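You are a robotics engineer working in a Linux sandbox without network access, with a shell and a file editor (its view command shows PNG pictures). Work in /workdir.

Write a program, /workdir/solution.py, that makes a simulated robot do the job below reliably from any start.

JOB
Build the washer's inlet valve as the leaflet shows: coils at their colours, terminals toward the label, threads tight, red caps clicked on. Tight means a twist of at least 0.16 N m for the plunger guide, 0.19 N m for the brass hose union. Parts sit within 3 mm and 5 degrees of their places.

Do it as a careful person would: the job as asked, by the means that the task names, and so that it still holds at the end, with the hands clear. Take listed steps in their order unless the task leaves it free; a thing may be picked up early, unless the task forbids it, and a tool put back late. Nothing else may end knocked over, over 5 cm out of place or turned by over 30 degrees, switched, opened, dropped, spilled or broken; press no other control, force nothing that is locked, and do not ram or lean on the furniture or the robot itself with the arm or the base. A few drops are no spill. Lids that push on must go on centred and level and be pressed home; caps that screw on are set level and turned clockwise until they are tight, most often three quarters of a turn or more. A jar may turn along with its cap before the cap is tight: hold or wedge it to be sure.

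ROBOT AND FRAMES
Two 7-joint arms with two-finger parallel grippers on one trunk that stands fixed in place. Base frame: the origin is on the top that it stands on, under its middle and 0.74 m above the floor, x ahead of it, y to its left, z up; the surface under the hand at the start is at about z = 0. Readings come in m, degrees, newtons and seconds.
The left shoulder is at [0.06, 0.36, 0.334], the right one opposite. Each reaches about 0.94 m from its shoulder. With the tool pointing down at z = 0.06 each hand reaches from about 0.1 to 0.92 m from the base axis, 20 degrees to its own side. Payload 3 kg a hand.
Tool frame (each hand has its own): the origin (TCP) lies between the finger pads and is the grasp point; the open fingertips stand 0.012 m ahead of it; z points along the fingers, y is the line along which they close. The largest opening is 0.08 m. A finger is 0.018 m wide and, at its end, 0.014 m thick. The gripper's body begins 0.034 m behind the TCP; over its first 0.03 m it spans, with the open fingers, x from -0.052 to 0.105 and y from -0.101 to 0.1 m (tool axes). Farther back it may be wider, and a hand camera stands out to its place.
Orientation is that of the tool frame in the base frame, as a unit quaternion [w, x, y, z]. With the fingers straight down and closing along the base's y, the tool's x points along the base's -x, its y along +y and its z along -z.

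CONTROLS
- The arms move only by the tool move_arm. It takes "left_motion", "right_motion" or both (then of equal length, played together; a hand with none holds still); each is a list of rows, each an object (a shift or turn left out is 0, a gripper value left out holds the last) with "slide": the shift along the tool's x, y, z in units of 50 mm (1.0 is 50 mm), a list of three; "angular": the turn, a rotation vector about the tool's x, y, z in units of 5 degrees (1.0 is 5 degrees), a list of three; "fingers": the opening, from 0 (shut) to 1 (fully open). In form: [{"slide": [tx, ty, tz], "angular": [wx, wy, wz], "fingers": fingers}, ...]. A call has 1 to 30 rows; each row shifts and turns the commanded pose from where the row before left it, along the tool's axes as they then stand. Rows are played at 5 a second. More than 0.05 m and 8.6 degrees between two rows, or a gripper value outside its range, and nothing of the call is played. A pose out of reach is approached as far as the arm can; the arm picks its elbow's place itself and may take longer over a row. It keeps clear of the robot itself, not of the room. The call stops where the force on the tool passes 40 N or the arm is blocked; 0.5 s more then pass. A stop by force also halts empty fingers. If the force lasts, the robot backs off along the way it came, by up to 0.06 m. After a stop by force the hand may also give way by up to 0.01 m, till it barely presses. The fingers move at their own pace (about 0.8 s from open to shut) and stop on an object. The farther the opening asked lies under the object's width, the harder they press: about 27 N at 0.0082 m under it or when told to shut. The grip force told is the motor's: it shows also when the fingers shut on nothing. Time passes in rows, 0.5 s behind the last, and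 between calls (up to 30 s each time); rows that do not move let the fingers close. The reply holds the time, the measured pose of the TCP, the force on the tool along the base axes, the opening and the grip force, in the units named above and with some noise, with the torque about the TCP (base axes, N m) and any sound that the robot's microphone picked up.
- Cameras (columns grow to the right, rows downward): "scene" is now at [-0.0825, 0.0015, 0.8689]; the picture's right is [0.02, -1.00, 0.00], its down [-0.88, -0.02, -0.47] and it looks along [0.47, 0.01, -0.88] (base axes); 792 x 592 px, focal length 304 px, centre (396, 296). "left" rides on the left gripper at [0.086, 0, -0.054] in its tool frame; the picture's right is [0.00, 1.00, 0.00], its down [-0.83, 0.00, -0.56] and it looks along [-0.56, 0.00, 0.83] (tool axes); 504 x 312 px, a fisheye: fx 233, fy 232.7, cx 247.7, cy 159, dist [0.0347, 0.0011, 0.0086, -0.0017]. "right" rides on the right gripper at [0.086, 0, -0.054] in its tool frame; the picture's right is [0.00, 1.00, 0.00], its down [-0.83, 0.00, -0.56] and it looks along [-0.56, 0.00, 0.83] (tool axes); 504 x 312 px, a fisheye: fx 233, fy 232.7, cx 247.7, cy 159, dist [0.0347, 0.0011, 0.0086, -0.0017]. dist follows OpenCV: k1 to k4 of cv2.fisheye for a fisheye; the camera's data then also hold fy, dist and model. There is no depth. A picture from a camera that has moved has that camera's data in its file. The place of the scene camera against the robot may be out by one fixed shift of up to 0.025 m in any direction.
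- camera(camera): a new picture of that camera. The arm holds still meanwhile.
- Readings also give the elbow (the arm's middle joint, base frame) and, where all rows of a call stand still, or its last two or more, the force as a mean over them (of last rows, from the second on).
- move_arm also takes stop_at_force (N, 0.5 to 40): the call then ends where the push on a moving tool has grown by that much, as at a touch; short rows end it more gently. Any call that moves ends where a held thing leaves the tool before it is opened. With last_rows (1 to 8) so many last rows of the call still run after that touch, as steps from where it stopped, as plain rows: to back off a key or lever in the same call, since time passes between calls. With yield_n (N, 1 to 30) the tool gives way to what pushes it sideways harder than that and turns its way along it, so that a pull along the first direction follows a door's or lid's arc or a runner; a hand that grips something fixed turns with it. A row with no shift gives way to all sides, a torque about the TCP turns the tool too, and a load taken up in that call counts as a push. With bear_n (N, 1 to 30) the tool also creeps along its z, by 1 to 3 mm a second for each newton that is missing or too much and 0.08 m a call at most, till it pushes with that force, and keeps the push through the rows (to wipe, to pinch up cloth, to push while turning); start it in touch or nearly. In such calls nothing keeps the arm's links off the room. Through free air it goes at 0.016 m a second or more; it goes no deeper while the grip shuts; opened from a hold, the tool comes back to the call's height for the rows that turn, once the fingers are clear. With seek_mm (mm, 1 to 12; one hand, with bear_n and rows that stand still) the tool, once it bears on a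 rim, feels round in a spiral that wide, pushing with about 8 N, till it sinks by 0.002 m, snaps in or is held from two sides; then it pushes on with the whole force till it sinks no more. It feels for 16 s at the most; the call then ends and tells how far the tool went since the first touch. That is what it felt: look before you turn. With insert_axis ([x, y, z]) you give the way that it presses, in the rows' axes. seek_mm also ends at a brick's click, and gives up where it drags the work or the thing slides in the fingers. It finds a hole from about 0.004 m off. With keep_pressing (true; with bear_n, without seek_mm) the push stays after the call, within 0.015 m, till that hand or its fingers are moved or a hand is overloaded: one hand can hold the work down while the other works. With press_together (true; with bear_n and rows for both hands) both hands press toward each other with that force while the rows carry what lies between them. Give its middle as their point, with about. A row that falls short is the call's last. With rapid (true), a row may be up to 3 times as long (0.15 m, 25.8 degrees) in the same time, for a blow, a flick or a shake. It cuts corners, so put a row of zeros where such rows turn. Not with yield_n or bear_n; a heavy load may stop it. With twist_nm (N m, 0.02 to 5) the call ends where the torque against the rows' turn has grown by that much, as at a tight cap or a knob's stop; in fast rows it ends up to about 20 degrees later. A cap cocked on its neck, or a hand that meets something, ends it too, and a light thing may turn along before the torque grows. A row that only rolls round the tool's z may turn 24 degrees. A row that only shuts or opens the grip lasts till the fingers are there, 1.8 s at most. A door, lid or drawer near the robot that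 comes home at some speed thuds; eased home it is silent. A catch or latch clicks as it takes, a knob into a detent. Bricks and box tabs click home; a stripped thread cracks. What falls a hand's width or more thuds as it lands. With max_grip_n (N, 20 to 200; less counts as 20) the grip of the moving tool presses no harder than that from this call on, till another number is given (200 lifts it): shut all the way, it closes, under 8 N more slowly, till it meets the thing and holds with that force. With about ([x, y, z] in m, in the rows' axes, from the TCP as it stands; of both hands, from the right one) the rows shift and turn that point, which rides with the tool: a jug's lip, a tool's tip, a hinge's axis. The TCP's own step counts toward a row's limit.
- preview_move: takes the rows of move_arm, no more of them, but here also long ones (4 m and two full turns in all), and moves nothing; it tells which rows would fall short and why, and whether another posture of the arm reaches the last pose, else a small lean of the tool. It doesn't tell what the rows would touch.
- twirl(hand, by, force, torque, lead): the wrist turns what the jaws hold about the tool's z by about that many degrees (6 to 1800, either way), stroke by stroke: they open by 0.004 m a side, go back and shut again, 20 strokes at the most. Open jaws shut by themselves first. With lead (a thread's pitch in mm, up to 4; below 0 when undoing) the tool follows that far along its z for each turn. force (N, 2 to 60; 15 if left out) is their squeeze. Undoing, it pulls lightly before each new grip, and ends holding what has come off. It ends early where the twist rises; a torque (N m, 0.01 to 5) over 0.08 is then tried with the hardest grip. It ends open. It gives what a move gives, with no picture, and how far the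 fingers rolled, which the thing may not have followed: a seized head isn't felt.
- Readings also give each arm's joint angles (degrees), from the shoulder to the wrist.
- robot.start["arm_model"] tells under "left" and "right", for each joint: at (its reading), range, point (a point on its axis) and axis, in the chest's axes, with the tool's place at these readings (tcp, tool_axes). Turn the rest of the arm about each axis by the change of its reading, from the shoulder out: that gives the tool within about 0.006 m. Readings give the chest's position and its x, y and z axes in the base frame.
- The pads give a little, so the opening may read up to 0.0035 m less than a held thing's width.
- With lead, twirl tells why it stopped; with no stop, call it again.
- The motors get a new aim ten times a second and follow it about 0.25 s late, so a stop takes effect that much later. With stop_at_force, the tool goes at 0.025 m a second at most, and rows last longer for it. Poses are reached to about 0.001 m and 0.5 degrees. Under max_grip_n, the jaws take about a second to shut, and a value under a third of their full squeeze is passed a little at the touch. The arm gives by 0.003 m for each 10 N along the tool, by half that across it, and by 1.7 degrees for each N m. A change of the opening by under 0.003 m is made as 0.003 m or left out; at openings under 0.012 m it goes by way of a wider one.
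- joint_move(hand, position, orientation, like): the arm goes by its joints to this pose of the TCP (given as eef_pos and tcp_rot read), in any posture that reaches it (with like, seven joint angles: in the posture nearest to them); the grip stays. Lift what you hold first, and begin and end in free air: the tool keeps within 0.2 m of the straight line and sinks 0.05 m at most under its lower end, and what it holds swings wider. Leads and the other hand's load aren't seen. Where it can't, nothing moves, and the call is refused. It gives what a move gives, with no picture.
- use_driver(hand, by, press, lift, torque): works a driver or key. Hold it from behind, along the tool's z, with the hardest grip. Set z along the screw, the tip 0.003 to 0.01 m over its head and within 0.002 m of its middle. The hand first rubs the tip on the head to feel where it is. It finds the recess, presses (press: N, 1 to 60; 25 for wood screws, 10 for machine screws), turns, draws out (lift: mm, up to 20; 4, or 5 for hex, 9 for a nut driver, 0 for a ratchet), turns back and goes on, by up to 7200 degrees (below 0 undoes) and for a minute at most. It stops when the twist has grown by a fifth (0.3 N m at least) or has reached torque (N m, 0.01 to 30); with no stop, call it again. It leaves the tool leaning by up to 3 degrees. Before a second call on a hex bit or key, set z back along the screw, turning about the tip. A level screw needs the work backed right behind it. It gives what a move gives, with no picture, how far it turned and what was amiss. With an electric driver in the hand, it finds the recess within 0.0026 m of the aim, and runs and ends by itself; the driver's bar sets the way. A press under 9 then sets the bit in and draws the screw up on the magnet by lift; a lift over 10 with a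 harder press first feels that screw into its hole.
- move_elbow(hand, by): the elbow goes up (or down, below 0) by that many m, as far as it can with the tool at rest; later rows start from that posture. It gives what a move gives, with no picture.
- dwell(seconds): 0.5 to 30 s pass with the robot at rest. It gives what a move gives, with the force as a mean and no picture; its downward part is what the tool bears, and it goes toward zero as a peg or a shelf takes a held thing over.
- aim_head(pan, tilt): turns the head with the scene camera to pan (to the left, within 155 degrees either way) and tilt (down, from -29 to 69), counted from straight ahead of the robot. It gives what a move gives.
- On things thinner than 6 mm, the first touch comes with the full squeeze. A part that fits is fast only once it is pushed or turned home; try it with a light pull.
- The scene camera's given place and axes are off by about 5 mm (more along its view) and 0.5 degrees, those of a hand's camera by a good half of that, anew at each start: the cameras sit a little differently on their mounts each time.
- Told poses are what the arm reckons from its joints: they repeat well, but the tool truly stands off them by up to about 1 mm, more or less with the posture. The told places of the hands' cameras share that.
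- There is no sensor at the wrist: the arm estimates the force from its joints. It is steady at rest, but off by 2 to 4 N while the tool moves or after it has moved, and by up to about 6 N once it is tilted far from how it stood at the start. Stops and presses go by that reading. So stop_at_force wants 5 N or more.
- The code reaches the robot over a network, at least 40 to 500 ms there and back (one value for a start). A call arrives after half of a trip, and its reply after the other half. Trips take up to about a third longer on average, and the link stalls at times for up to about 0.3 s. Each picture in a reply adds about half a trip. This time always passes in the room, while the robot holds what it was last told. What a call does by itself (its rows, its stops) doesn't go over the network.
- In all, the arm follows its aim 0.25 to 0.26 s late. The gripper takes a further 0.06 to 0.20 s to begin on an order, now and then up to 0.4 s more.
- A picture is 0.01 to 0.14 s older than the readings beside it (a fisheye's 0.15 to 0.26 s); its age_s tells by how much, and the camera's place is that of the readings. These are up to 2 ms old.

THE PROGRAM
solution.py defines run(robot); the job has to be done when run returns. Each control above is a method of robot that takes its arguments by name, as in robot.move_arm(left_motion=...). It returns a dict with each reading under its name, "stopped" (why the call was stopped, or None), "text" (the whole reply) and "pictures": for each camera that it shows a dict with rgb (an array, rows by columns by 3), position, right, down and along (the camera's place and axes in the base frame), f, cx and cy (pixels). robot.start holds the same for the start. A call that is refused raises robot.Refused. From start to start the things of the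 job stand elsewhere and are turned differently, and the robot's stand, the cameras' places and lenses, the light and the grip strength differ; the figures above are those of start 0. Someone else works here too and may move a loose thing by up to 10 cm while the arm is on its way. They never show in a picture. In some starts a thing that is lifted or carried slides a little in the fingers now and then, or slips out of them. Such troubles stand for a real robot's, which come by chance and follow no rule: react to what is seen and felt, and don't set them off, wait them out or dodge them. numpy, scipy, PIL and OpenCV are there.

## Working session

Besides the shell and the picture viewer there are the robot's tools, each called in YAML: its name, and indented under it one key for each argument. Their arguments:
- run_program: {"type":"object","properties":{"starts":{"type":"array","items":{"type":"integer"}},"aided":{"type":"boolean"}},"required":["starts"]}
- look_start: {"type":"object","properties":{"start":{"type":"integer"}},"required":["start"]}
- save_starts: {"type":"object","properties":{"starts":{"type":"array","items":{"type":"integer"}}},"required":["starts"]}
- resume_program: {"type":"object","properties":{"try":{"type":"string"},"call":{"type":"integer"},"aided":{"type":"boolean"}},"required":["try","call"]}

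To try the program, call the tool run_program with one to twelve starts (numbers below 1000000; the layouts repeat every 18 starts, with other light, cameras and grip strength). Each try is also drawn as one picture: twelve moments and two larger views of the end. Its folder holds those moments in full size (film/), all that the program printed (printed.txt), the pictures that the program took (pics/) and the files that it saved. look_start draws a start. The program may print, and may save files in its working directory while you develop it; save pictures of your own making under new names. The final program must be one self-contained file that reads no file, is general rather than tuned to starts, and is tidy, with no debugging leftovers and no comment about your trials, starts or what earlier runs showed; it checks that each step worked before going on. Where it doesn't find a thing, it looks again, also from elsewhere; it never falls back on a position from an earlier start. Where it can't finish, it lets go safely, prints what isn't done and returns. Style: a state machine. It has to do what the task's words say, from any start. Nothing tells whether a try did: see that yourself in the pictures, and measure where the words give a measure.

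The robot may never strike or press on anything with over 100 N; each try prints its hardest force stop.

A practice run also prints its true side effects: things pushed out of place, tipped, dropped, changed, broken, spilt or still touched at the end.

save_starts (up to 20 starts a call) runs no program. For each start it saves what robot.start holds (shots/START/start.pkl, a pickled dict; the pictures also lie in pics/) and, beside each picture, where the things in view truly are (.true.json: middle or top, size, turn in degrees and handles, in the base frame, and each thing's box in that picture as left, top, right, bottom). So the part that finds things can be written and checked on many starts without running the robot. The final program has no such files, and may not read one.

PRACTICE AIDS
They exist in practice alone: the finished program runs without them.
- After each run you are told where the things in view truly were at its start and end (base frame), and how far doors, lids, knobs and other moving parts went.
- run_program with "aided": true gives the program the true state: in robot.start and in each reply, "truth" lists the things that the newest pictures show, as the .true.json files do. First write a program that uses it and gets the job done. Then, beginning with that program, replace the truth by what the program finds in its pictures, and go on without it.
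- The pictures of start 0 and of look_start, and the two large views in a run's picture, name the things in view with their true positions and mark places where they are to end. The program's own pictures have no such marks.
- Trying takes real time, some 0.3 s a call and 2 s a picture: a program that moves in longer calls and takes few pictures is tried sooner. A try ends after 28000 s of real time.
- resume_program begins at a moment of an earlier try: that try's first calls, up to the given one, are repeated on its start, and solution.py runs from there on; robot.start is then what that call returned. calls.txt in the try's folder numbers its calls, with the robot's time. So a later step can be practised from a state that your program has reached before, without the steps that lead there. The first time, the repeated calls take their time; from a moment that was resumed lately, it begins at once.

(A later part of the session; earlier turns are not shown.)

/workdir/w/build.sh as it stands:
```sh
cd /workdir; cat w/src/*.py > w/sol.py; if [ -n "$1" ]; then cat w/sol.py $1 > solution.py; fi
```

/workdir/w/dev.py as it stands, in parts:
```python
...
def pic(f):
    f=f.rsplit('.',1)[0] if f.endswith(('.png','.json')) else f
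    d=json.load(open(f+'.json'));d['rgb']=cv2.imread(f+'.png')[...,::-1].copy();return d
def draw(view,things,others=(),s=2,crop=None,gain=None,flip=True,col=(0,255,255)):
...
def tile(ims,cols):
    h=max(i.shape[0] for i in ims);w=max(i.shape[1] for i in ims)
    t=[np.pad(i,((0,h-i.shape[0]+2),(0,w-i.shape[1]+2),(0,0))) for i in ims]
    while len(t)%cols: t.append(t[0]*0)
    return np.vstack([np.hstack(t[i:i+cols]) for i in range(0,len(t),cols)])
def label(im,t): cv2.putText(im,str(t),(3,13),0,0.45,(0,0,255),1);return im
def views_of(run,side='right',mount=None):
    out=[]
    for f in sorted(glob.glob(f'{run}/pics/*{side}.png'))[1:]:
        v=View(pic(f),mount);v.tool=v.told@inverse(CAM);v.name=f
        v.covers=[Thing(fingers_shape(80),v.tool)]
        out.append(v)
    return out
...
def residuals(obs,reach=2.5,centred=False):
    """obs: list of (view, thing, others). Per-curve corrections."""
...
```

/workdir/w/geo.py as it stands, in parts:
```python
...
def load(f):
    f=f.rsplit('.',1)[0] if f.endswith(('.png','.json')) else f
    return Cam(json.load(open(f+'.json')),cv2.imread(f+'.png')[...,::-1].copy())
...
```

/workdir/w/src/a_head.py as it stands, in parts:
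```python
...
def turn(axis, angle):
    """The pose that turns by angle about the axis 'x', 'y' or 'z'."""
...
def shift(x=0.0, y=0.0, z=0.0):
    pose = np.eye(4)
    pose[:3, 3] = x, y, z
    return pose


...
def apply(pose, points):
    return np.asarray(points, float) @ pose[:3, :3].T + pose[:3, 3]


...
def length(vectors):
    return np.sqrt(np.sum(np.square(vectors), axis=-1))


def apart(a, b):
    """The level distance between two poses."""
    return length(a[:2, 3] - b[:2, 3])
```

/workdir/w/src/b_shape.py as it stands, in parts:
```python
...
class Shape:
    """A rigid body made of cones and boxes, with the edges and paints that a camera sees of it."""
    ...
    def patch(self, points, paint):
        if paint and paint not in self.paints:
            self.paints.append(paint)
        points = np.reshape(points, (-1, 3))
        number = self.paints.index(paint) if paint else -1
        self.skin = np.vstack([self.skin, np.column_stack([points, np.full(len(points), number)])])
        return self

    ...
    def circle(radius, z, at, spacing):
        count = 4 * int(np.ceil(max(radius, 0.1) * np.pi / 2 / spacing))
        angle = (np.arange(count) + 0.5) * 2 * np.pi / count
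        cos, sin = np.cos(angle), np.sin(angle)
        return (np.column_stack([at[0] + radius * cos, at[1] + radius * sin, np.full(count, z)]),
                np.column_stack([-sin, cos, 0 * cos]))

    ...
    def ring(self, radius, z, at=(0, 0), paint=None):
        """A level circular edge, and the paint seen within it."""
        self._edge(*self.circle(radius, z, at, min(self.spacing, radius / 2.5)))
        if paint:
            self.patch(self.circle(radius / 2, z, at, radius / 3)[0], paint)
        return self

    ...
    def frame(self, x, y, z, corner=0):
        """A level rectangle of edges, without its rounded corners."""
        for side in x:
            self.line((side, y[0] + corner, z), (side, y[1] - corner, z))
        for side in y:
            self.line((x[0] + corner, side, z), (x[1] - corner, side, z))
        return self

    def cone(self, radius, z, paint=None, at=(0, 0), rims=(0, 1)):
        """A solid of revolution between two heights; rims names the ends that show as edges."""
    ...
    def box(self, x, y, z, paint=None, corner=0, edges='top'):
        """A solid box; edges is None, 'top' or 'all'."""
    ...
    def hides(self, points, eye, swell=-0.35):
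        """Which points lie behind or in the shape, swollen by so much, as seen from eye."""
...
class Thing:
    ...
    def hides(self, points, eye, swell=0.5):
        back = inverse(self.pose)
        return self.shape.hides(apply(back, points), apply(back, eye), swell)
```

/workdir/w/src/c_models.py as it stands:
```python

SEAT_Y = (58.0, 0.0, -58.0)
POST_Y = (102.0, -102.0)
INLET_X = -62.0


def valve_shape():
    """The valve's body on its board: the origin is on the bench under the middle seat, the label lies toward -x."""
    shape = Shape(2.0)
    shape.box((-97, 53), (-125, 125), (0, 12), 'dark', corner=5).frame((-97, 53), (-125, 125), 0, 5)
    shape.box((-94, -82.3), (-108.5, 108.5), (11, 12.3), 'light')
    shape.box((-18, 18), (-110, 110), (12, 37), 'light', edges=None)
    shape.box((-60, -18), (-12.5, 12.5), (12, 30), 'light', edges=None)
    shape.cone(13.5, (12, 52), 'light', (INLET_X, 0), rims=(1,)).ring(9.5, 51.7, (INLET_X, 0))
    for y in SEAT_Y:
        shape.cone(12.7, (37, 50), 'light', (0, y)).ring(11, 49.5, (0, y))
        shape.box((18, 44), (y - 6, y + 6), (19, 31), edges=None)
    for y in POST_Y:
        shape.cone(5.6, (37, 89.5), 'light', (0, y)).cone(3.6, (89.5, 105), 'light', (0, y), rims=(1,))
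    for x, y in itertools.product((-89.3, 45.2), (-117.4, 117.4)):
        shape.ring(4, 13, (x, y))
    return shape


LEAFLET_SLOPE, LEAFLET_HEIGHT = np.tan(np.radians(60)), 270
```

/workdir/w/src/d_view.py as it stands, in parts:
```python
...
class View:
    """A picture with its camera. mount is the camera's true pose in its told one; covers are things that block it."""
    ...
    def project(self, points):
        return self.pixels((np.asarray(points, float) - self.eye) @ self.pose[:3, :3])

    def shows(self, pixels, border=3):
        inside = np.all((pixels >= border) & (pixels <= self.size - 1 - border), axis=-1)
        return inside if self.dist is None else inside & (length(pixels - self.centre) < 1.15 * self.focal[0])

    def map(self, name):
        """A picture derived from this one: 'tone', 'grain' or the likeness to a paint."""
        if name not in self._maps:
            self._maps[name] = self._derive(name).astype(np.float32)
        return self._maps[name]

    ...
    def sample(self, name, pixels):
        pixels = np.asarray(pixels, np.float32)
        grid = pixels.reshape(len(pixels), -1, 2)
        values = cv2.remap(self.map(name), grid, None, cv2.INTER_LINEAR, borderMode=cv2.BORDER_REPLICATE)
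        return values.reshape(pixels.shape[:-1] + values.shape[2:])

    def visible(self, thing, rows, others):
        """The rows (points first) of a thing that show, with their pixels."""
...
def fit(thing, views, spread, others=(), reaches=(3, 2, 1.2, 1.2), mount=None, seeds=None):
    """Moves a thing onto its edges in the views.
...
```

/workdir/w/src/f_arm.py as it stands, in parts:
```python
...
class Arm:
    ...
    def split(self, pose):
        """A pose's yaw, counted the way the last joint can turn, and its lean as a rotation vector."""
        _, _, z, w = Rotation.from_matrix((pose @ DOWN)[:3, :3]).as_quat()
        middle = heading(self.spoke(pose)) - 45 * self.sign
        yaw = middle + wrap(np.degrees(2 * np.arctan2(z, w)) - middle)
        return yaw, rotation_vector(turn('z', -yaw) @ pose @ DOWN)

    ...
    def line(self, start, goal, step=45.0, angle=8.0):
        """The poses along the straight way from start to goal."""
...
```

```bash
cd /workdir; python3 - <<'E'
import json,glob
for f in sorted(glob.glob('shots/1/pics/*.true.json')):
    d=json.load(open(f));print(f,type(d))
    for t in (d if isinstance(d,list) else d['things'])[:20]: print(str(t)[:230])
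E
ls runs/022_start3/pics | head -40
```

```text
shots/1/pics/000_left.true.json <class 'dict'>
{'name': 'rubber diaphragm', 'centre': [0.168, 0.264, 0.011], 'size': [0.02, 0.02, 0.014], 'yaw': 99.0, 'tilt': 0, 'foot_top_z': [0.004, 0.018]}
{'name': 'steel plunger', 'centre': [0.199, 0.202, 0.021], 'size': [0.01, 0.01, 0.034], 'yaw': 99.0, 'tilt': 0, 'foot_top_z': [0.004, 0.038]}
{'name': 'blue coil', 'centre': [0.271, -0.294, 0.017], 'size': [0.036, 0.049, 0.026], 'yaw': -94.0, 'tilt': 0, 'foot_top_z': [0.004, 0.03]}
{'name': 'rubber diaphragm', 'centre': [0.213, 0.271, 0.011], 'size': [0.02, 0.02, 0.014], 'yaw': 99.0, 'tilt': 0, 'foot_top_z': [0.004, 0.018]}
{'name': 'steel plunger', 'centre': [0.248, 0.21, 0.021], 'size': [0.01, 0.01, 0.034], 'yaw': 99.0, 'tilt': 0, 'foot_top_z': [0.004, 0.038]}
{'name': 'yellow coil', 'centre': [0.345, -0.308, 0.017], 'size': [0.036, 0.049, 0.026], 'yaw': -108.0, 'tilt': 0, 'foot_top_z': [0.004, 0.03]}
{'name': 'rubber diaphragm', 'centre': [0.259, 0.278, 0.011], 'size': [0.02, 0.02, 0.014], 'yaw': 99.0, 'tilt': 0, 'foot_top_z': [0.004, 0.018]}
{'name': 'steel plunger', 'centre': [0.297, 0.218, 0.021], 'size': [0.01, 0.01, 0.034], 'yaw': 99.0, 'tilt': 0, 'foot_top_z': [0.004, 0.038]}
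{'name': 'green coil', 'centre': [0.196, -0.278, 0.017], 'size': [0.036, 0.049, 0.026], 'yaw': -98.0, 'tilt': 0, 'foot_top_z': [0.004, 0.03]}
{'name': 'clamp bar', 'centre': [0.461, 0.012, 0.017], 'size': [0.224, 0.028, 0.005], 'yaw': -90.0, 'tilt': 0, 'foot_top_z': [0.014, 0.019], 'box': [67, -86, 233, -32]}
{'name': 'flow limiter', 'centre': [0.311, 0.287, 0.017], 'size': [0.018, 0.018, 0.025], 'yaw': 99.0, 'tilt': 0, 'foot_top_z': [0.004, 0.029]}
{'name': 'mesh strainer', 'centre': [0.366, 0.229, 0.015], 'size': [0.018, 0.018, 0.021], 'yaw': 99.0, 'tilt': 0, 'foot_top_z': [0.004, 0.025]}
{'name': 'plunger guide', 'centre': [0.206, -0.213, 0.033], 'size': [0.034, 0.034, 0.057], 'yaw': 78.0, 'tilt': 0, 'foot_top_z': [0.004, 0.061]}
{'name': 'plunger guide', 'centre': [0.271, -0.226, 0.033], 'size': [0.034, 0.034, 0.057], 'yaw': 78.0, 'tilt': 0, 'foot_top_z': [0.004, 0.061]}
{'name': 'plunger guide', 'centre': [0.335, -0.24, 0.033], 'size': [0.034, 0.034, 0.057], 'yaw': 78.0, 'tilt': 0, 'foot_top_z': [0.004, 0.061]}
{'name': 'push cap', 'centre': [0.402, -0.254, 0.012], 'size': [0.016, 0.016, 0.015], 'yaw': 78.0, 'tilt': 0, 'foot_top_z': [0.004, 0.019]}
shots/1/pics/000_right.true.json <class 'dict'>
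{'name': 'rubber diaphragm', 'centre': [0.168, 0.264, 0.011], 'size': [0.02, 0.02, 0.014], 'yaw': 99.0, 'tilt': 0, 'foot_top_z': [0.004, 0.018]}
{'name': 'steel plunger', 'centre': [0.199, 0.202, 0.021], 'size': [0.01, 0.01, 0.034], 'yaw': 99.0, 'tilt': 0, 'foot_top_z': [0.004, 0.038]}
{'name': 'blue coil', 'centre': [0.271, -0.294, 0.017], 'size': [0.036, 0.049, 0.026], 'yaw': -94.0, 'tilt': 0, 'foot_top_z': [0.004, 0.03], 'box': [253, -89, 286, -51]}
{'name': 'rubber diaphragm', 'centre': [0.213, 0.271, 0.011], 'size': [0.02, 0.02, 0.014], 'yaw': 99.0, 'tilt': 0, 'foot_top_z': [0.004, 0.018]}
{'name': 'steel plunger', 'centre': [0.248, 0.21, 0.021], 'size': [0.01, 0.01, 0.034], 'yaw': 99.0, 'tilt': 0, 'foot_top_z': [0.004, 0.038]}
{'name': 'yellow coil', 'centre': [0.345, -0.308, 0.017], 'size': [0.036, 0.049, 0.026], 'yaw': -108.0, 'tilt': 0, 'foot_top_z': [0.004, 0.03], 'box': [239, -40, 274, -2]}
{'name': 'rubber diaphragm', 'centre': [0.259, 0.278, 0.011], 'size': [0.02, 0.02, 0.014], 'yaw': 99.0, 'tilt': 0, 'foot_top_z': [0.004, 0.018]}
{'name': 'steel plunger', 'centre': [0.297, 0.218, 0.021], 'size': [0.01, 0.01, 0.034], 'yaw': 99.0, 'tilt': 0, 'foot_top_z': [0.004, 0.038]}
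{'name': 'green coil', 'centre': [0.196, -0.278, 0.017], 'size': [0.036, 0.049, 0.026], 'yaw': -98.0, 'tilt': 0, 'foot_top_z': [0.004, 0.03], 'box': [262, -121, 300, -95]}
{'name': 'clamp bar', 'centre': [0.461, 0.012, 0.017], 'size': [0.224, 0.028, 0.005], 'yaw': -90.0, 'tilt': 0, 'foot_top_z': [0.014, 0.019], 'box': [376, 55, 471, 90]}
{'name': 'flow limiter', 'centre': [0.311, 0.287, 0.017], 'size': [0.018, 0.018, 0.025], 'yaw': 99.0, 'tilt': 0, 'foot_top_z': [0.004, 0.029]}
{'name': 'mesh strainer', 'centre': [0.366, 0.229, 0.015], 'size': [0.018, 0.018, 0.021], 'yaw': 99.0, 'tilt': 0, 'foot_top_z': [0.004, 0.025], 'box': [498, 42, 512, 57]}
{'name': 'plunger guide', 'centre': [0.206, -0.213, 0.033], 'size': [0.034, 0.034, 0.057], 'yaw': 78.0, 'tilt': 0, 'foot_top_z': [0.004, 0.061], 'box': [307, -117, 349, -86]}
{'name': 'plunger guide', 'centre': [0.271, -0.226, 0.033], 'size': [0.034, 0.034, 0.057], 'yaw': 78.0, 'tilt': 0, 'foot_top_z': [0.004, 0.061], 'box': [298, -85, 338, -50]}
{'name': 'plunger guide', 'centre': [0.335, -0.24, 0.033], 'size': [0.034, 0.034, 0.057], 'yaw': 78.0, 'tilt': 0, 'foot_top_z': [0.004, 0.061], 'box': [290, -39, 322, -11]}
{'name': 'push cap', 'centre': [0.402, -0.254, 0.012], 'size': [0.016, 0.016, 0.015], 'yaw': 78.0, 'tilt': 0, 'foot_top_z': [0.004, 0.019], 'box': [286, 12, 300, 23]}
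shots/1/pics/000_scene.true.json <class 'dict'>
{'name': 'rubber diaphragm', 'centre': [0.168, 0.264, 0.011], 'size': [0.02, 0.02, 0.014], 'yaw': 99.0, 'tilt': 0, 'foot_top_z': [0.004, 0.018], 'box': [269, 354, 279, 363]}
{'name': 'steel plunger', 'centre': [0.199, 0.202, 0.021], 'size': [0.01, 0.01, 0.034], 'yaw': 99.0, 'tilt': 0, 'foot_top_z': [0.004, 0.038], 'box': [299, 340, 306, 348]}
{'name': 'blue coil', 'centre': [0.271, -0.294, 0.017], 'size': [0.036, 0.049, 0.026], 'yaw': -94.0, 'tilt': 0, 'foot_top_z': [0.004, 0.03], 'box': [516, 310, 536, 333]}
{'name': 'rubber diaphragm', 'centre': [0.213, 0.271, 0.011], 'size': [0.02, 0.02, 0.014], 'yaw': 99.0, 'tilt': 0, 'foot_top_z': [0.004, 0.018], 'box': [269, 334, 279, 343]}
{'name': 'steel plunger', 'centre': [0.248, 0.21, 0.021], 'size': [0.01, 0.01, 0.034], 'yaw': 99.0, 'tilt': 0, 'foot_top_z': [0.004, 0.038], 'box': [298, 318, 305, 327]}
{'name': 'yellow coil', 'centre': [0.345, -0.308, 0.017], 'size': [0.036, 0.049, 0.026], 'yaw': -108.0, 'tilt': 0, 'foot_top_z': [0.004, 0.03], 'box': [519, 280, 540, 303]}
{'name': 'rubber diaphragm', 'centre': [0.259, 0.278, 0.011], 'size': [0.02, 0.02, 0.014], 'yaw': 99.0, 'tilt': 0, 'foot_top_z': [0.004, 0.018], 'box': [269, 315, 279, 324]}
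{'name': 'steel plunger', 'centre': [0.297, 0.218, 0.021], 'size': [0.01, 0.01, 0.034], 'yaw': 99.0, 'tilt': 0, 'foot_top_z': [0.004, 0.038], 'box': [298, 298, 305, 306]}
{'name': 'green coil', 'centre': [0.196, -0.278, 0.017], 'size': [0.036, 0.049, 0.026], 'yaw': -98.0, 'tilt': 0, 'foot_top_z': [0.004, 0.03], 'box': [512, 341, 532, 366]}
{'name': 'clamp bar', 'centre': [0.461, 0.012, 0.017], 'size': [0.224, 0.028, 0.005], 'yaw': -90.0, 'tilt': 0, 'foot_top_z': [0.014, 0.019], 'box': [348, 239, 440, 253]}
{'name': 'flow limiter', 'centre': [0.311, 0.287, 0.017], 'size': [0.018, 0.018, 0.025], 'yaw': 99.0, 'tilt': 0, 'foot_top_z': [0.004, 0.029], 'box': [268, 291, 278, 302]}
{'name': 'mesh strainer', 'centre': [0.366, 0.229, 0.015], 'size': [0.018, 0.018, 0.021], 'yaw': 99.0, 'tilt': 0, 'foot_top_z': [0.004, 0.025], 'box': [297, 273, 306, 281]}
{'name': 'plunger guide', 'centre': [0.206, -0.213, 0.033], 'size': [0.034, 0.034, 0.057], 'yaw': 78.0, 'tilt': 0, 'foot_top_z': [0.004, 0.061], 'box': [483, 339, 500, 358]}
{'name': 'plunger guide', 'centre': [0.271, -0.226, 0.033], 'size': [0.034, 0.034, 0.057], 'yaw': 78.0, 'tilt': 0, 'foot_top_z': [0.004, 0.061], 'box': [487, 311, 504, 330]}
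{'name': 'plunger guide', 'centre': [0.335, -0.24, 0.033], 'size': [0.034, 0.034, 0.057], 'yaw': 78.0, 'tilt': 0, 'foot_top_z': [0.004, 0.061], 'box': [491, 285, 508, 305]}
{'name': 'push cap', 'centre': [0.402, -0.254, 0.012], 'size': [0.016, 0.016, 0.015], 'yaw': 78.0, 'tilt': 0, 'foot_top_z': [0.004, 0.019], 'box': [499, 268, 507, 276]}
000_left.json
000_left.png
000_right.json
000_right.png
000_scene.json
000_scene.png
004_right.json
004_right.png
007_right.json
007_right.png
010_right.json
010_right.png
012_right.json
012_right.png
015_right.json
015_right.png
017_right.json
017_right.png
020_right.json
020_right.png
022_right.json
022_right.png
025_right.json
025_right.png
026_scene.json
026_scene.png
```

```bash
cd /workdir; python3 - <<'E'
p='w/src/c_models.py';s=open(p).read()
s=s.replace(".ring(11, 49.5, (0, y))",".ring(11, 50, (0, y))").replace("ring(9.5, 51.7,","ring(9.5, 52,")
s=s.replace("shape.box((-97, 53), (-125, 125), (0, 12), 'dark', corner=5).frame((-97, 53), (-125, 125), 0, 5)","shape.box((-97, 53), (-125, 125), (0, 11.5), 'dark', corner=5).frame((-97, 53), (-125, 125), 0, 5)")
s=s.replace("LEAFLET_SLOPE,",'''def coil_shape(colour):
    """The origin is under the bore; the terminals point toward -x."""
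    shape = Shape(1.5).box((-18, 18), (-18, 18), (0, 26), None, edges='all').ring(8.5, 26)
    shape.patch(Shape.circle(14, 26, (0, 0), 3)[0], colour)
    shape.box((-23, -18), (-10, 10), (6, 20), edges=None)
    for y in (-5, 5):
        shape.box((-31, -23), (y - 0.5, y + 0.5), (10, 16), edges=None)
    return shape


def bar_shape():
    shape = Shape(2.0).box((-14, 14), (-112, 112), (0, 5), 'light')
    for y in SEAT_Y:
        shape.ring(8.5, 5, (0, y))
    for y in POST_Y:
        shape.ring(4.25, 5, (0, y))
    return shape


SHAPES = {
    'diaphragm': Shape(0.8).cone(10, (0, 2), 'dark', rims=(1,)).cone(7.75, (2, 14), 'dark', rims=(1,)).ring(5.6, 14),
    'plunger': Shape(0.8).cone(5, (0, 34), None, rims=(1,)),
    'guide': Shape(1.2).cone(17, (0, 21), 'dark').cone(7.7, (21, 57), None),
    'cap': Shape(0.8).cone(8, (0, 15), 'red'),
    'limiter': Shape(0.8).cone(9, (0, 25), 'orange').ring(6.5, 25),
    'strainer': Shape(0.8).cone(6, (0, 6), None, rims=()).cone(9, (6, 8), None).cone((7.5, 6), (8, 21), 'light', rims=(1,)),
    'union': Shape(1.2).cone(17.5, (0, 19), 'brass').cone(13, (19, 39), 'brass').cone((13, 6.8), (39, 43), 'brass', rims=())
                       .cone(6.8, (43, 56), 'brass', rims=(1,)),
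    'bar': bar_shape(),
    **{f'{colour} coil': coil_shape(colour) for colour in ('blue', 'yellow', 'green')},
}

LEAFLET_SLOPE,''')
open(p,'w').write(s)
E
cat >> w/dev.py <<'E'
NAMES={'rubber diaphragm':'diaphragm','steel plunger':'plunger','plunger guide':'guide','push cap':'cap','flow limiter':'limiter','mesh strainer':'strainer','brass hose union':'union','clamp bar':'bar'}
def truth(start):
    ts={}
    for f in glob.glob(f'shots/{start%18}/pics/*.true.json'):
        for t in json.load(open(f))['things']: ts[(t['name'],tuple(t['centre']))]=t
    out=[]
    for t in ts.values():
        k=NAMES.get(t['name'],t['name'])
        if k not in SHAPES: continue
        c=np.array(t['centre'])*1000;P=shift(c[0],c[1],t['foot_top_z'][0]*1000)@turn('z',t['yaw']+90)
        if 'coil' in k: P=P@shift(6.5)
        out.append((k,P))
    def add(k,P):
        if not any(apart(P,Q)<8 for _,Q in out): out.append((k,P))
    d=min([P for k,P in out if k=='diaphragm'],key=lambda P:P[0,3])@turn('z',180)
    for k,u,v in [('plunger',21,-66),('plunger',71,-66),('plunger',121,-66),('strainer',191,-66),('union',198,0)]: add(k,d@shift(u,v))
    d=min([P for k,P in out if k=='guide'],key=lambda P:P[0,3])@turn('z',180)
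    for k,u,v in [('cap',200,0),('cap',208,-60)]: add(k,d@shift(u,v))
    return out
def start_of(run): return int(run.split('start')[-1])
E
cat > w/t4.py <<'E'
from dev import *
ims={}
for run in ['runs/021_start1','runs/022_start10','runs/022_start7']:
    pose,m=pickle.load(open(run+'/cal.pkl','rb'));vs=views_of(run,mount=m)
    seen=set()
    for k,P in truth(start_of(run)):
        if k in seen or k=='bar' or k in('blue coil','green coil'): continue
        seen.add(k);th=Thing(SHAPES[k],P);c=apply(P,[0,0,12])
        ok=[v for v in vs if v.shows(v.project(c),30) and not v.covers[0].hides(c[None],v.eye)[0]]
        for v in sorted(ok,key=lambda v:length(v.eye-c))[:2]:
            ims.setdefault(k,[]).append(draw(v,[th],s=4,crop=(c,30)))
cv2.imwrite('w/a.png',tile([ims[k][i] for i in range(6) for k in ims],len(ims)))
E
python3 w/t4.py
```

```text
(no output)
```

View /workdir/w/a.png

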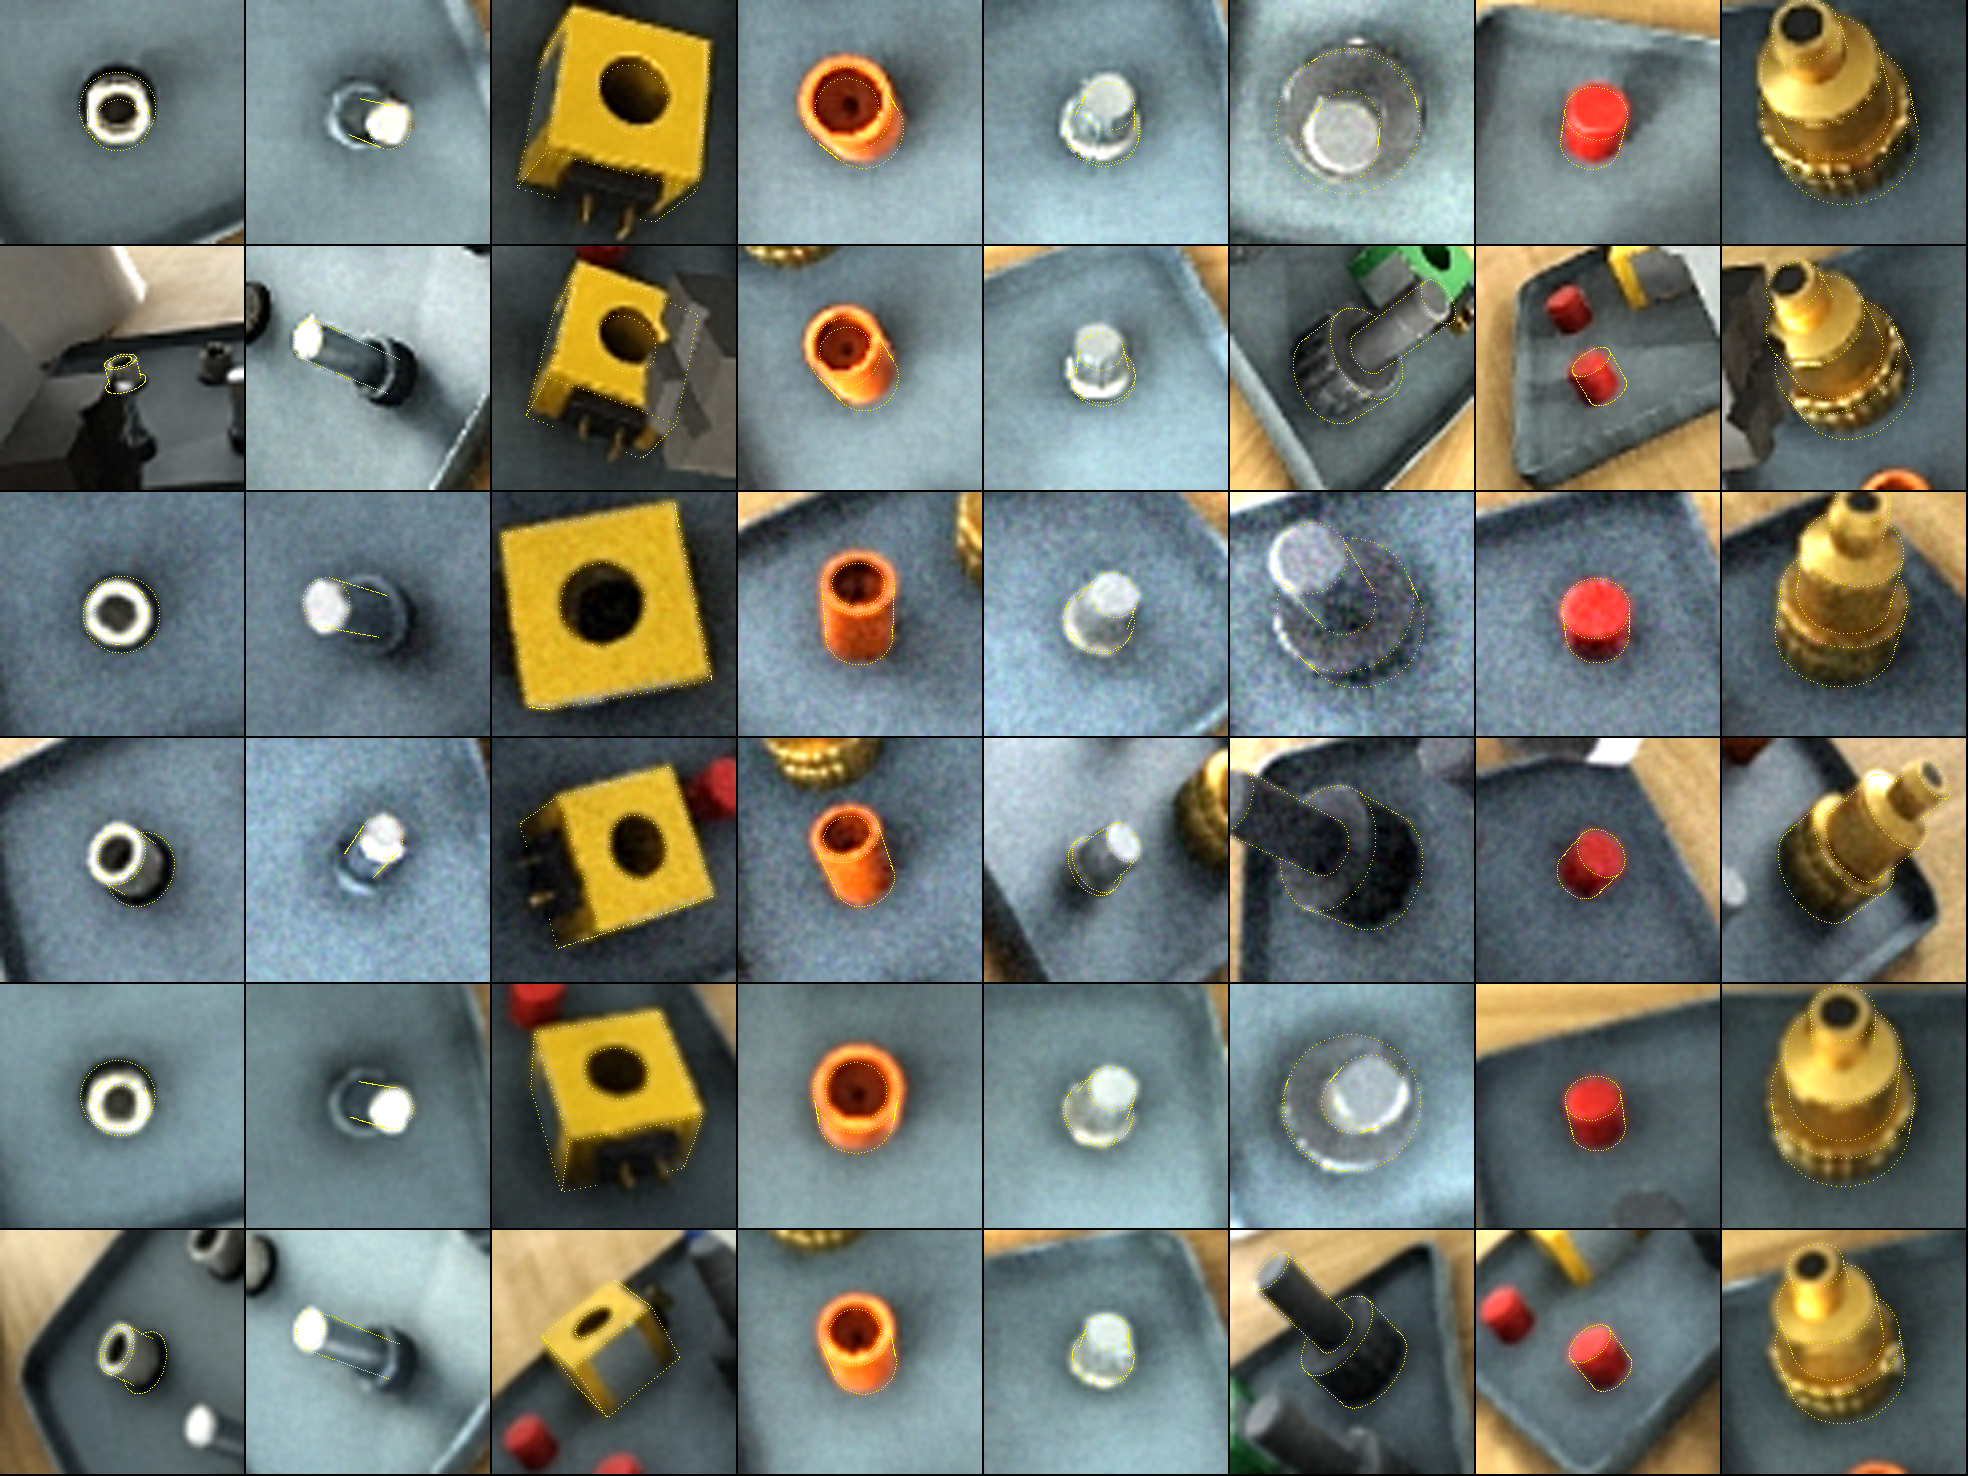

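```bash
cd /workdir; cat > w/t5.py <<'E'
from dev import *
obs={};err={}
for run in sorted(glob.glob('runs/02[12]_*')):
    pose,m=pickle.load(open(run+'/cal.pkl','rb'));vs=views_of(run,mount=m)
    ths=[(k,Thing(SHAPES[k],P)) for k,P in truth(start_of(run))]
    for k,th in ths:
        c=apply(th.pose,[0,0,12]);P=th.pose
        ok=[v for v in vs if v.shows(v.project(c),10) and length(v.eye-c)<330]
        if not ok: continue
        others=[t for _,t in ths if t is not th and apart(t.pose,th.pose)<90]+[Thing(valve_shape(),pose)]
        fit(th,ok,[1,1,0,0,0,2 if 'coil' in k or k=='bar' else 0],others,reaches=(2,1.5,1.2))
        kk=k.split()[-1]
        err.setdefault(kk,[]).append(th.pose[:2,3]-P[:2,3])
        obs.setdefault(kk,[]).extend((v,th,others) for v in ok)
for k in obs:
    print(k,np.mean(err[k],0),np.std(err[k],0));residuals(obs[k],1.8,centred=True)
E
python3 w/t5.py
```

```text
diaphragm [0.29 0.03] [0.53 0.46]
 -2 side [ 0.    0.    7.75  7.75  2.   14.  ]                     d [-0.   -0.   -0.   -0.15]  n  1257 w 0.94 in 0.86
  0 ring [-0. -0.  2.] r 10.00                                     d [-0.   -0.   -0.11  0.07]  n  2909 w 0.94 in 0.84
  1 ring [-0.  0. 14.] r 7.75                                      d [-0.   -0.    0.23  0.14]  n  2922 w 0.96 in 0.92
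  2 ring [-0.  0. 14.] r 5.60                                      d [-0.   -0.    0.17 -0.79]  n  2012 w 0.98 in 0.91
plunger [0.15 0.09] [0.57 0.47]
 -1 side [ 0.  0.  5.  5.  0. 34.]                                 d [-0.  -0.  -0.  -0.1]  n  6364 w 0.83 in 0.65
  0 ring [-0.  0. 34.] r 5.00                                      d [-0.   -0.   -0.12 -0.03]  n  3085 w 0.96 in 0.83
coil [ 0.37 -0.04] [0.79 0.48]
  0 line [-18.   0.  26.] dir [0 1 0]                              d [-0.16  0.    0.22 -0.  ]  n  1045 w 0.95 in 0.86
  1 line [18.  0. 26.] dir [0 1 0]                                 d [ 0.16  0.    0.43 -0.  ]  n  1005 w 0.94 in 0.95
  2 line [  0. -18.  26.] dir [1 0 0]                              d [-0.   -0.57 -0.8  -0.  ]  n   967 w 0.94 in 0.82
  3 line [ 0. 18. 26.] dir [1 0 0]                                 d [ 0.    0.47 -0.11 -0.  ]  n  1068 w 0.92 in 0.80
  4 line [-18.   0.   0.] dir [0 1 0]                              d [ 0.02  0.    1.   -0.  ]  n   250 w 0.77 in 0.79
  5 line [18.  0.  0.] dir [0 1 0]                                 d [ 0.19  0.    0.96 -0.  ]  n   448 w 0.79 in 0.86
  6 line [  0. -18.   0.] dir [1 0 0]                              d [ 0.   -0.06  0.11 -0.  ]  n   331 w 0.80 in 0.78
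  7 line [ 0. 18.  0.] dir [1 0 0]                                 d [ 0.    0.22  1.19 -0.  ]  n   635 w 0.84 in 0.83
  8 line [-18. -18.  13.] dir [0 0 1]                              d [-0.04 -0.05  0.   -0.  ]  n   521 w 0.81 in 0.78
  9 line [-18.  18.  13.] dir [0 0 1]                              d [ 0.07  0.06  0.   -0.  ]  n   561 w 0.80 in 0.85
 10 line [ 18. -18.  13.] dir [0 0 1]                              d [ 0.15 -0.17  0.   -0.  ]  n   398 w 0.81 in 0.90
 11 line [18. 18. 13.] dir [0 0 1]                                 d [-0.1  -0.17 -0.   -0.  ]  n   649 w 0.84 in 0.79
 12 ring [-0. -0. 26.] r 8.50                                      d [-0.   -0.    0.42 -0.2 ]  n  1552 w 0.98 in 0.93
bar [ 0.4  -0.01] [0.6  0.44]
  0 line [-14.   0.   5.] dir [0 1 0]                              d [-0.26  0.01 -0.44 -0.  ]  n  4169 w 0.97 in 0.93
  1 line [14.  0.  5.] dir [0 1 0]                                 d [ 0.32 -0.    0.08 -0.  ]  n  3988 w 0.96 in 1.00
  2 line [   0. -112.    5.] dir [1 0 0]                           d [ 0.   -0.22  0.46 -0.  ]  n   510 w 0.95 in 1.00
  3 line [  0. 112.   5.] dir [1 0 0]                              d [ 0.    0.38  0.03 -0.  ]  n   450 w 0.93 in 0.98
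  4 ring [-0. 58.  5.] r 8.50                                      d [-0.   -0.    0.36 -0.29]  n   962 w 0.98 in 0.95
  5 ring [-0. -0.  5.] r 8.50                                      d [-0.   -0.    0.29 -0.22]  n  1088 w 0.98 in 0.95
  6 ring [ -0. -58.   5.] r 8.50                                   d [-0.   -0.    0.31 -0.18]  n  1092 w 0.98 in 0.95
  7 ring [ -0. 102.   5.] r 4.25                                   d [-0.   -0.    0.33 -0.65]  n   539 w 0.97 in 0.97
  8 ring [  -0. -102.    5.] r 4.25                                d [-0.   -0.    0.31 -0.55]  n   585 w 0.97 in 0.95
limiter [ 0.49 -0.02] [0.61 0.59]
 -1 side [ 0.  0.  9.  9.  0. 25.]                                 d [-0.   -0.   -0.    0.26]  n  1020 w 0.92 in 0.85
  0 ring [-0. -0.  0.] r 9.00                                      d [-0.   -0.    1.62  0.19]  n   670 w 0.88 in 0.91
  1 ring [-0. -0. 25.] r 9.00                                      d [-0.   -0.    0.44  0.5 ]  n  1296 w 0.92 in 0.86
  2 ring [-0.  0. 25.] r 6.50                                      d [-0.   -0.    0.41  0.22]  n   936 w 0.98 in 0.92
strainer [0.32 0.35] [0.67 0.59]
 -3 side [ 0.   0.   7.5  6.   8.  21. ]                           d [-0.   -0.   -0.   -0.07]  n  1020 w 0.79 in 0.61
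 -1 side [0. 0. 6. 6. 0. 6.]                                       d [-0.   -0.   -0.    0.27]  n     8 w 0.88 in 0.63
  0 ring [-0. -0.  6.] r 9.00                                      d [-0.   -0.    0.46  0.2 ]  n  1467 w 0.81 in 0.75
  1 ring [-0. -0.  8.] r 9.00                                      d [-0.   -0.   -0.53  0.37]  n  1832 w 0.79 in 0.67
  2 ring [-0. -0. 21.] r 6.00                                      d [-0.   -0.    0.46 -0.07]  n  1632 w 0.88 in 0.91
guide [ 0.03 -0.16] [0.77 0.56]
 -2 side [ 0.   0.   7.7  7.7 21.  57. ]                           d [-0.   -0.   -0.    0.18]  n  2825 w 0.78 in 0.76
 -1 side [ 0.  0. 17. 17.  0. 21.]                                 d [-0.   -0.   -0.    0.06]  n  1664 w 0.67 in 0.77
  0 ring [-0. -0.  0.] r 17.00                                     d [-0.   -0.    0.85 -0.37]  n  2324 w 0.73 in 0.74
  1 ring [-0. -0. 21.] r 17.00                                     d [-0.   -0.   -0.36  0.18]  n  3969 w 0.67 in 0.65
  2 ring [-0. -0. 21.] r 7.70                                      d [-0.   -0.    0.5   0.05]  n  1230 w 0.67 in 0.76
  3 ring [-0. -0. 57.] r 7.70                                      d [-0.   -0.   -0.53  0.19]  n  2112 w 0.78 in 0.70
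cap [ 0.32 -0.14] [0.87 0.41]
 -1 side [ 0.  0.  8.  8.  0. 15.]                                 d [-0.   -0.   -0.   -0.21]  n  1584 w 0.87 in 0.86
  0 ring [-0.  0.  0.] r 8.00                                      d [-0.   -0.    1.05 -0.24]  n  1550 w 0.85 in 0.90
  1 ring [-0.  0. 15.] r 8.00                                      d [-0.   -0.   -0.09 -0.16]  n  2816 w 0.89 in 0.89
union [-0.28  0.02] [0.8  0.83]
 -4 side [ 0.   0.   6.8  6.8 43.  56. ]                           d [-0. -0. -0. -0.]  n   344 w 0.79 in 0.66
 -2 side [ 0.  0. 13. 13. 19. 39.]                                 d [-0.  -0.  -0.  -0.1]  n   546 w 0.82 in 0.69
 -1 side [ 0.   0.  17.5 17.5  0.  19. ]                           d [-0.   -0.   -0.   -0.19]  n   516 w 0.87 in 0.75
  0 ring [-0. -0.  0.] r 17.50                                     d [-0.   -0.    1.1  -0.31]  n   860 w 0.73 in 0.68
  1 ring [-0. -0. 19.] r 17.50                                     d [-0.   -0.    0.27  0.07]  n  1148 w 0.90 in 0.83
  2 ring [ 0. -0. 19.] r 13.00                                     d [-0.   -0.   -1.28 -0.52]  n   698 w 0.68 in 0.57
  3 ring [ 0. -0. 39.] r 13.00                                     d [-0.   -0.    0.49  0.19]  n  1043 w 0.91 in 0.89
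  4 ring [-0. -0. 56.] r 6.80                                      d [-0.   -0.    0.2  -0.41]  n   625 w 0.76 in 0.67
```

```bash
cd /workdir; cat > w/t6.py <<'E'
from dev import *
C=lambda r,z:Shape.circle(r,z,(0,0),1)[0]
reg={'diaphragm':{'rim':C(6.4,14),'hole':C(2,14),'flange':C(9,2),'tray':C(17,0)},'plunger':{'top':C(2.5,34),'side':C(5,24),'tray':C(18,0)},
'guide':{'top':C(4,57),'nut':C(12.5,21),'side':C(17,10),'tube':C(7.7,40),'tray':C(25,0)},'cap':{'top':C(4,15),'side':C(8,7)},'limiter':{'rim':C(7.8,25),'side':C(9,12),'hole':C(3,25)},
'strainer':{'top':C(3,21),'side':C(6.8,14),'tray':C(17,0)},'union':{'cone':C(10,41),'body':C(13,30),'hole':C(1.5,56)},'bar':{'top':np.array([[0,y,5] for y in (-85,-30,30,85)],float),'hole':C(3,5)},
'blue coil':{'top':C(14,26)},'yellow coil':{'top':C(14,26)},'green coil':{'top':C(14,26)},
'valve':{'label':np.array([[-88,y,12.3] for y in np.r_[-104:-70:3,70:104:3]],float),'body':np.array([[0,y,37] for y in (-82,-30,30,82)],float),'board':np.array([[-50,y,12] for y in (-82,-50,50,82)],float),'bench':np.array([[-130,y,0] for y in (-82,-50,0,50,82)],float),
'bdot':np.array([[-18,58,25]],float),'gdot':np.array([[-18,-58,25]],float),'ydot':np.array([[-30,0,30]],float)}}
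st={}
for run in sorted(glob.glob('runs/02[12]_*')):
    pose,m=pickle.load(open(run+'/cal.pkl','rb'));vs=views_of(run,mount=m)
    ths=[(k,Thing(SHAPES[k],P)) for k,P in truth(start_of(run))]+[('valve',Thing(valve_shape(),pose))]
    loc={}
    for k,th in ths:
        for v in vs:
            if length(v.eye-th.pose[:3,3])>330: continue
            for name,pts in reg[k].items():
                _,px=v.visible(th,pts,[t for _,t in ths if t is not th]+v.covers)
                if len(px)>=min(4,len(pts)):
                    c=np.median(v.sample('rgb',px[None])[0],0);t=v.map('tone').mean(2);l=np.median(v.sample('tone',px[None])[0].mean(1))-cv2.GaussianBlur(t,(0,0),15)[int(px[0,1]),int(px[0,0])]
                    loc.setdefault((k,name),[]).append([*c,l])
    white=np.median(loc[('valve','label')],0)[:3];print(run,white)
    for key,c in loc.items():
        c=np.array(c);w=np.log(c[:,:3]/(white/white.mean())+10)
        st.setdefault(key,[]).extend(np.column_stack([w[:,0]-w[:,1],w[:,2]-w[:,1],c[:,:3].mean(1),c[:,3]]))
for key in sorted(st):
    a=np.array(st[key]);print(f'{str(key):28s}',len(a),*[np.percentile(a[:,i],[3,50,97]) for i in range(4)])
E
python3 w/t6.py
```

```text
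runs/021_start1 [141.26 136.76 122.93]
runs/022_start10 [121.25 119.62 113.57]
runs/022_start13 [162.13 167.11 161.48]
runs/022_start15 [139.2  136.05 127.29]
runs/022_start3 [152.07 150.19 140.17]
runs/022_start5 [96.01 93.02 87.31]
runs/022_start7 [115.16 114.31 103.35]
runs/022_start8 [142.73 129.77 114.21]
('bar', 'hole')              39 [0.08 0.15 0.22] [-0.3  -0.2  -0.12] [ 3.12  7.32 15.62] [-1.18 -0.97 -0.81]
('bar', 'top')               32 [-0.03 -0.01  0.02] [0.01 0.04 0.07] [ 82.99 110.03 152.12] [0.24 0.36 0.49]
('blue coil', 'top')         15 [-0.63 -0.55 -0.39] [0.48 0.61 0.66] [35.39 52.69 82.99] [0.22 0.25 0.46]
('cap', 'side')              45 [0.5  0.72 0.99] [-0.06  0.    0.1 ] [10.59 20.64 38.75] [-0.51 -0.31 -0.08]
('cap', 'top')               44 [0.78 1.05 1.16] [-0.14 -0.08  0.02] [28.72 49.64 69.94] [-0.06  0.05  0.19]
('diaphragm', 'flange')      39 [-0.16 -0.1  -0.04] [-0.04  0.06  0.13] [ 7.13 20.64 48.09] [-0.87 -0.48 -0.12]
('diaphragm', 'hole')        37 [-0.05 -0.01  0.06] [-0.14 -0.05  0.  ] [10.87 16.14 29.41] [-0.8  -0.57 -0.42]
('diaphragm', 'rim')         39 [-0.06 -0.02 -0.  ] [0.01 0.03 0.05] [ 71.1   97.54 141.37] [0.2  0.45 0.61]
('diaphragm', 'tray')        41 [-0.17 -0.15 -0.12] [0.1  0.12 0.14] [35.6  55.64 80.  ] [-0.03  0.04  0.28]
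('green coil', 'top')        10 [-0.79 -0.75 -0.67] [-0.55 -0.47 -0.43] [33.79 44.73 60.3 ] [0.2  0.24 0.32]
('guide', 'nut')             50 [-0.1  -0.05 -0.  ] [0.03 0.08 0.13] [13.15 24.27 39.62] [-0.17 -0.11  0.13]
('guide', 'side')            53 [-0.13 -0.09 -0.  ] [0.03 0.08 0.15] [ 7.38 15.76 33.38] [-0.44 -0.21 -0.06]
('guide', 'top')             45 [-0.07 -0.04 -0.01] [0.04 0.08 0.13] [22.8  39.36 73.2 ] [-0.06  0.1   0.39]
('guide', 'tray')            57 [-0.16 -0.14 -0.09] [0.08 0.11 0.15] [18.73 32.72 48.54] [-0.08  0.03  0.14]
('guide', 'tube')            47 [-0.11 -0.06 -0.01] [0.03 0.07 0.16] [14.02 25.08 42.96] [-0.27 -0.08  0.09]
('limiter', 'hole')          18 [0.63 0.77 0.85] [-0.52 -0.34 -0.24] [ 7.96 12.5  22.26] [-1.03 -0.56 -0.45]
('limiter', 'rim')           18 [0.36 0.52 0.6 ] [-0.69 -0.52 -0.23] [44.13 56.83 90.5 ] [-0.05  0.13  0.18]
('limiter', 'side')          19 [0.33 0.52 0.69] [-0.68 -0.38 -0.18] [22.92 38.44 63.88] [-0.48 -0.09  0.08]
('plunger', 'side')          78 [-0.2  -0.15 -0.1 ] [0.08 0.12 0.15] [25.07 38.89 64.41] [-0.31 -0.18 -0.03]
('plunger', 'top')           77 [-0.05 -0.02  0.01] [0.02 0.06 0.09] [ 74.18 119.16 217.36] [0.37 0.58 0.86]
('plunger', 'tray')          83 [-0.18 -0.15 -0.08] [0.08 0.12 0.15] [37.49 58.37 95.5 ] [-0.03  0.07  0.21]
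('strainer', 'side')         32 [-0.1  -0.08 -0.04] [0.01 0.05 0.08] [20.85 37.07 60.28] [-0.34 -0.11  0.04]
('strainer', 'top')          31 [-0.07 -0.05 -0.02] [0.02 0.06 0.08] [ 53.63  72.25 144.09] [0.2  0.33 0.54]
('strainer', 'tray')         34 [-0.18 -0.15 -0.1 ] [0.07 0.11 0.15] [33.51 50.54 74.01] [-0.07 -0.02  0.05]
('union', 'body')            16 [0.2  0.25 0.29] [-0.77 -0.65 -0.51] [25.29 35.14 58.32] [-0.31 -0.18 -0.06]
('union', 'cone')            16 [0.13 0.18 0.2 ] [-0.65 -0.6  -0.44] [ 46.97  67.2  115.78] [0.06 0.24 0.35]
('union', 'hole')            16 [-0.04  0.02  0.16] [-0.26 -0.09  0.05] [ 9.66 20.89 47.3 ] [-0.63 -0.52 -0.2 ]
('valve', 'bdot')            17 [-0.36 -0.07  0.02] [0.09 0.22 0.52] [27.63 63.17 79.3 ] [-0.22  0.08  0.21]
('valve', 'bench')           25 [0.12 0.15 0.17] [-0.32 -0.27 -0.18] [ 55.52  84.88 110.46] [0.   0.04 0.14]
('valve', 'board')           33 [0.21 0.27 0.31] [-0.33 -0.28 -0.2 ] [26.78 44.77 60.27] [-0.24 -0.08  0.02]
('valve', 'body')            30 [0.01 0.02 0.03] [-0.1  -0.08 -0.07] [ 67.33  94.19 120.72] [0.06 0.26 0.34]
('valve', 'gdot')            17 [-0.52 -0.19 -0.05] [-0.52 -0.27 -0.16] [30.48 51.09 82.5 ] [-0.25  0.04  0.15]
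('valve', 'label')           43 [-0.01  0.    0.01] [-0.01  0.    0.01] [ 91.77 132.29 166.45] [0.48 0.52 0.6 ]
('valve', 'ydot')            39 [0.17 0.19 0.22] [-1.5  -1.29 -0.93] [42.5  63.7  81.12] [-0.21 -0.13  0.01]
('yellow coil', 'top')       18 [0.16 0.19 0.2 ] [-1.41 -1.18 -0.87] [ 54.45  80.49 102.4 ] [0.27 0.36 0.6 ]
```

```bash
cd /workdir; cat > w/t7.py <<'E'
from dev import *
ims=[]
for s in (0,1,2,3,4,6,8,10,11,12,14,15):
    f=glob.glob(f'runs/02[12]_start{s}/pics/*scene.png')
    v=View(pic(sorted(f)[-1] if f else f'shots/{s}/pics/000_scene'))
    y0={3:-100,10:100,15:-500}.get(s,0)
    x,y=np.meshgrid(np.arange(750,-50,-2.),np.arange(750,-500,-2.)+y0,indexing='ij')
    im=v.sample('rgb',v.project(np.dstack([x,y,0*x])))[...,::-1];im=np.clip(im*220/np.percentile(im,90),0,255).astype(np.uint8).copy()
    for k,P in truth(s): cv2.circle(im,(int((750+y0-P[1,3])/2),int((750-P[0,3])/2)),2,(0,0,255),-1)
    for yy in range(0,1250,100): cv2.line(im,((yy+50)//2,0),((yy+50)//2,6),(0,255,255))
    ims.append(label(im,s))
cv2.imwrite('w/a.png',tile(ims,3))
E
python3 w/t7.py
```

```text
(no output)
```

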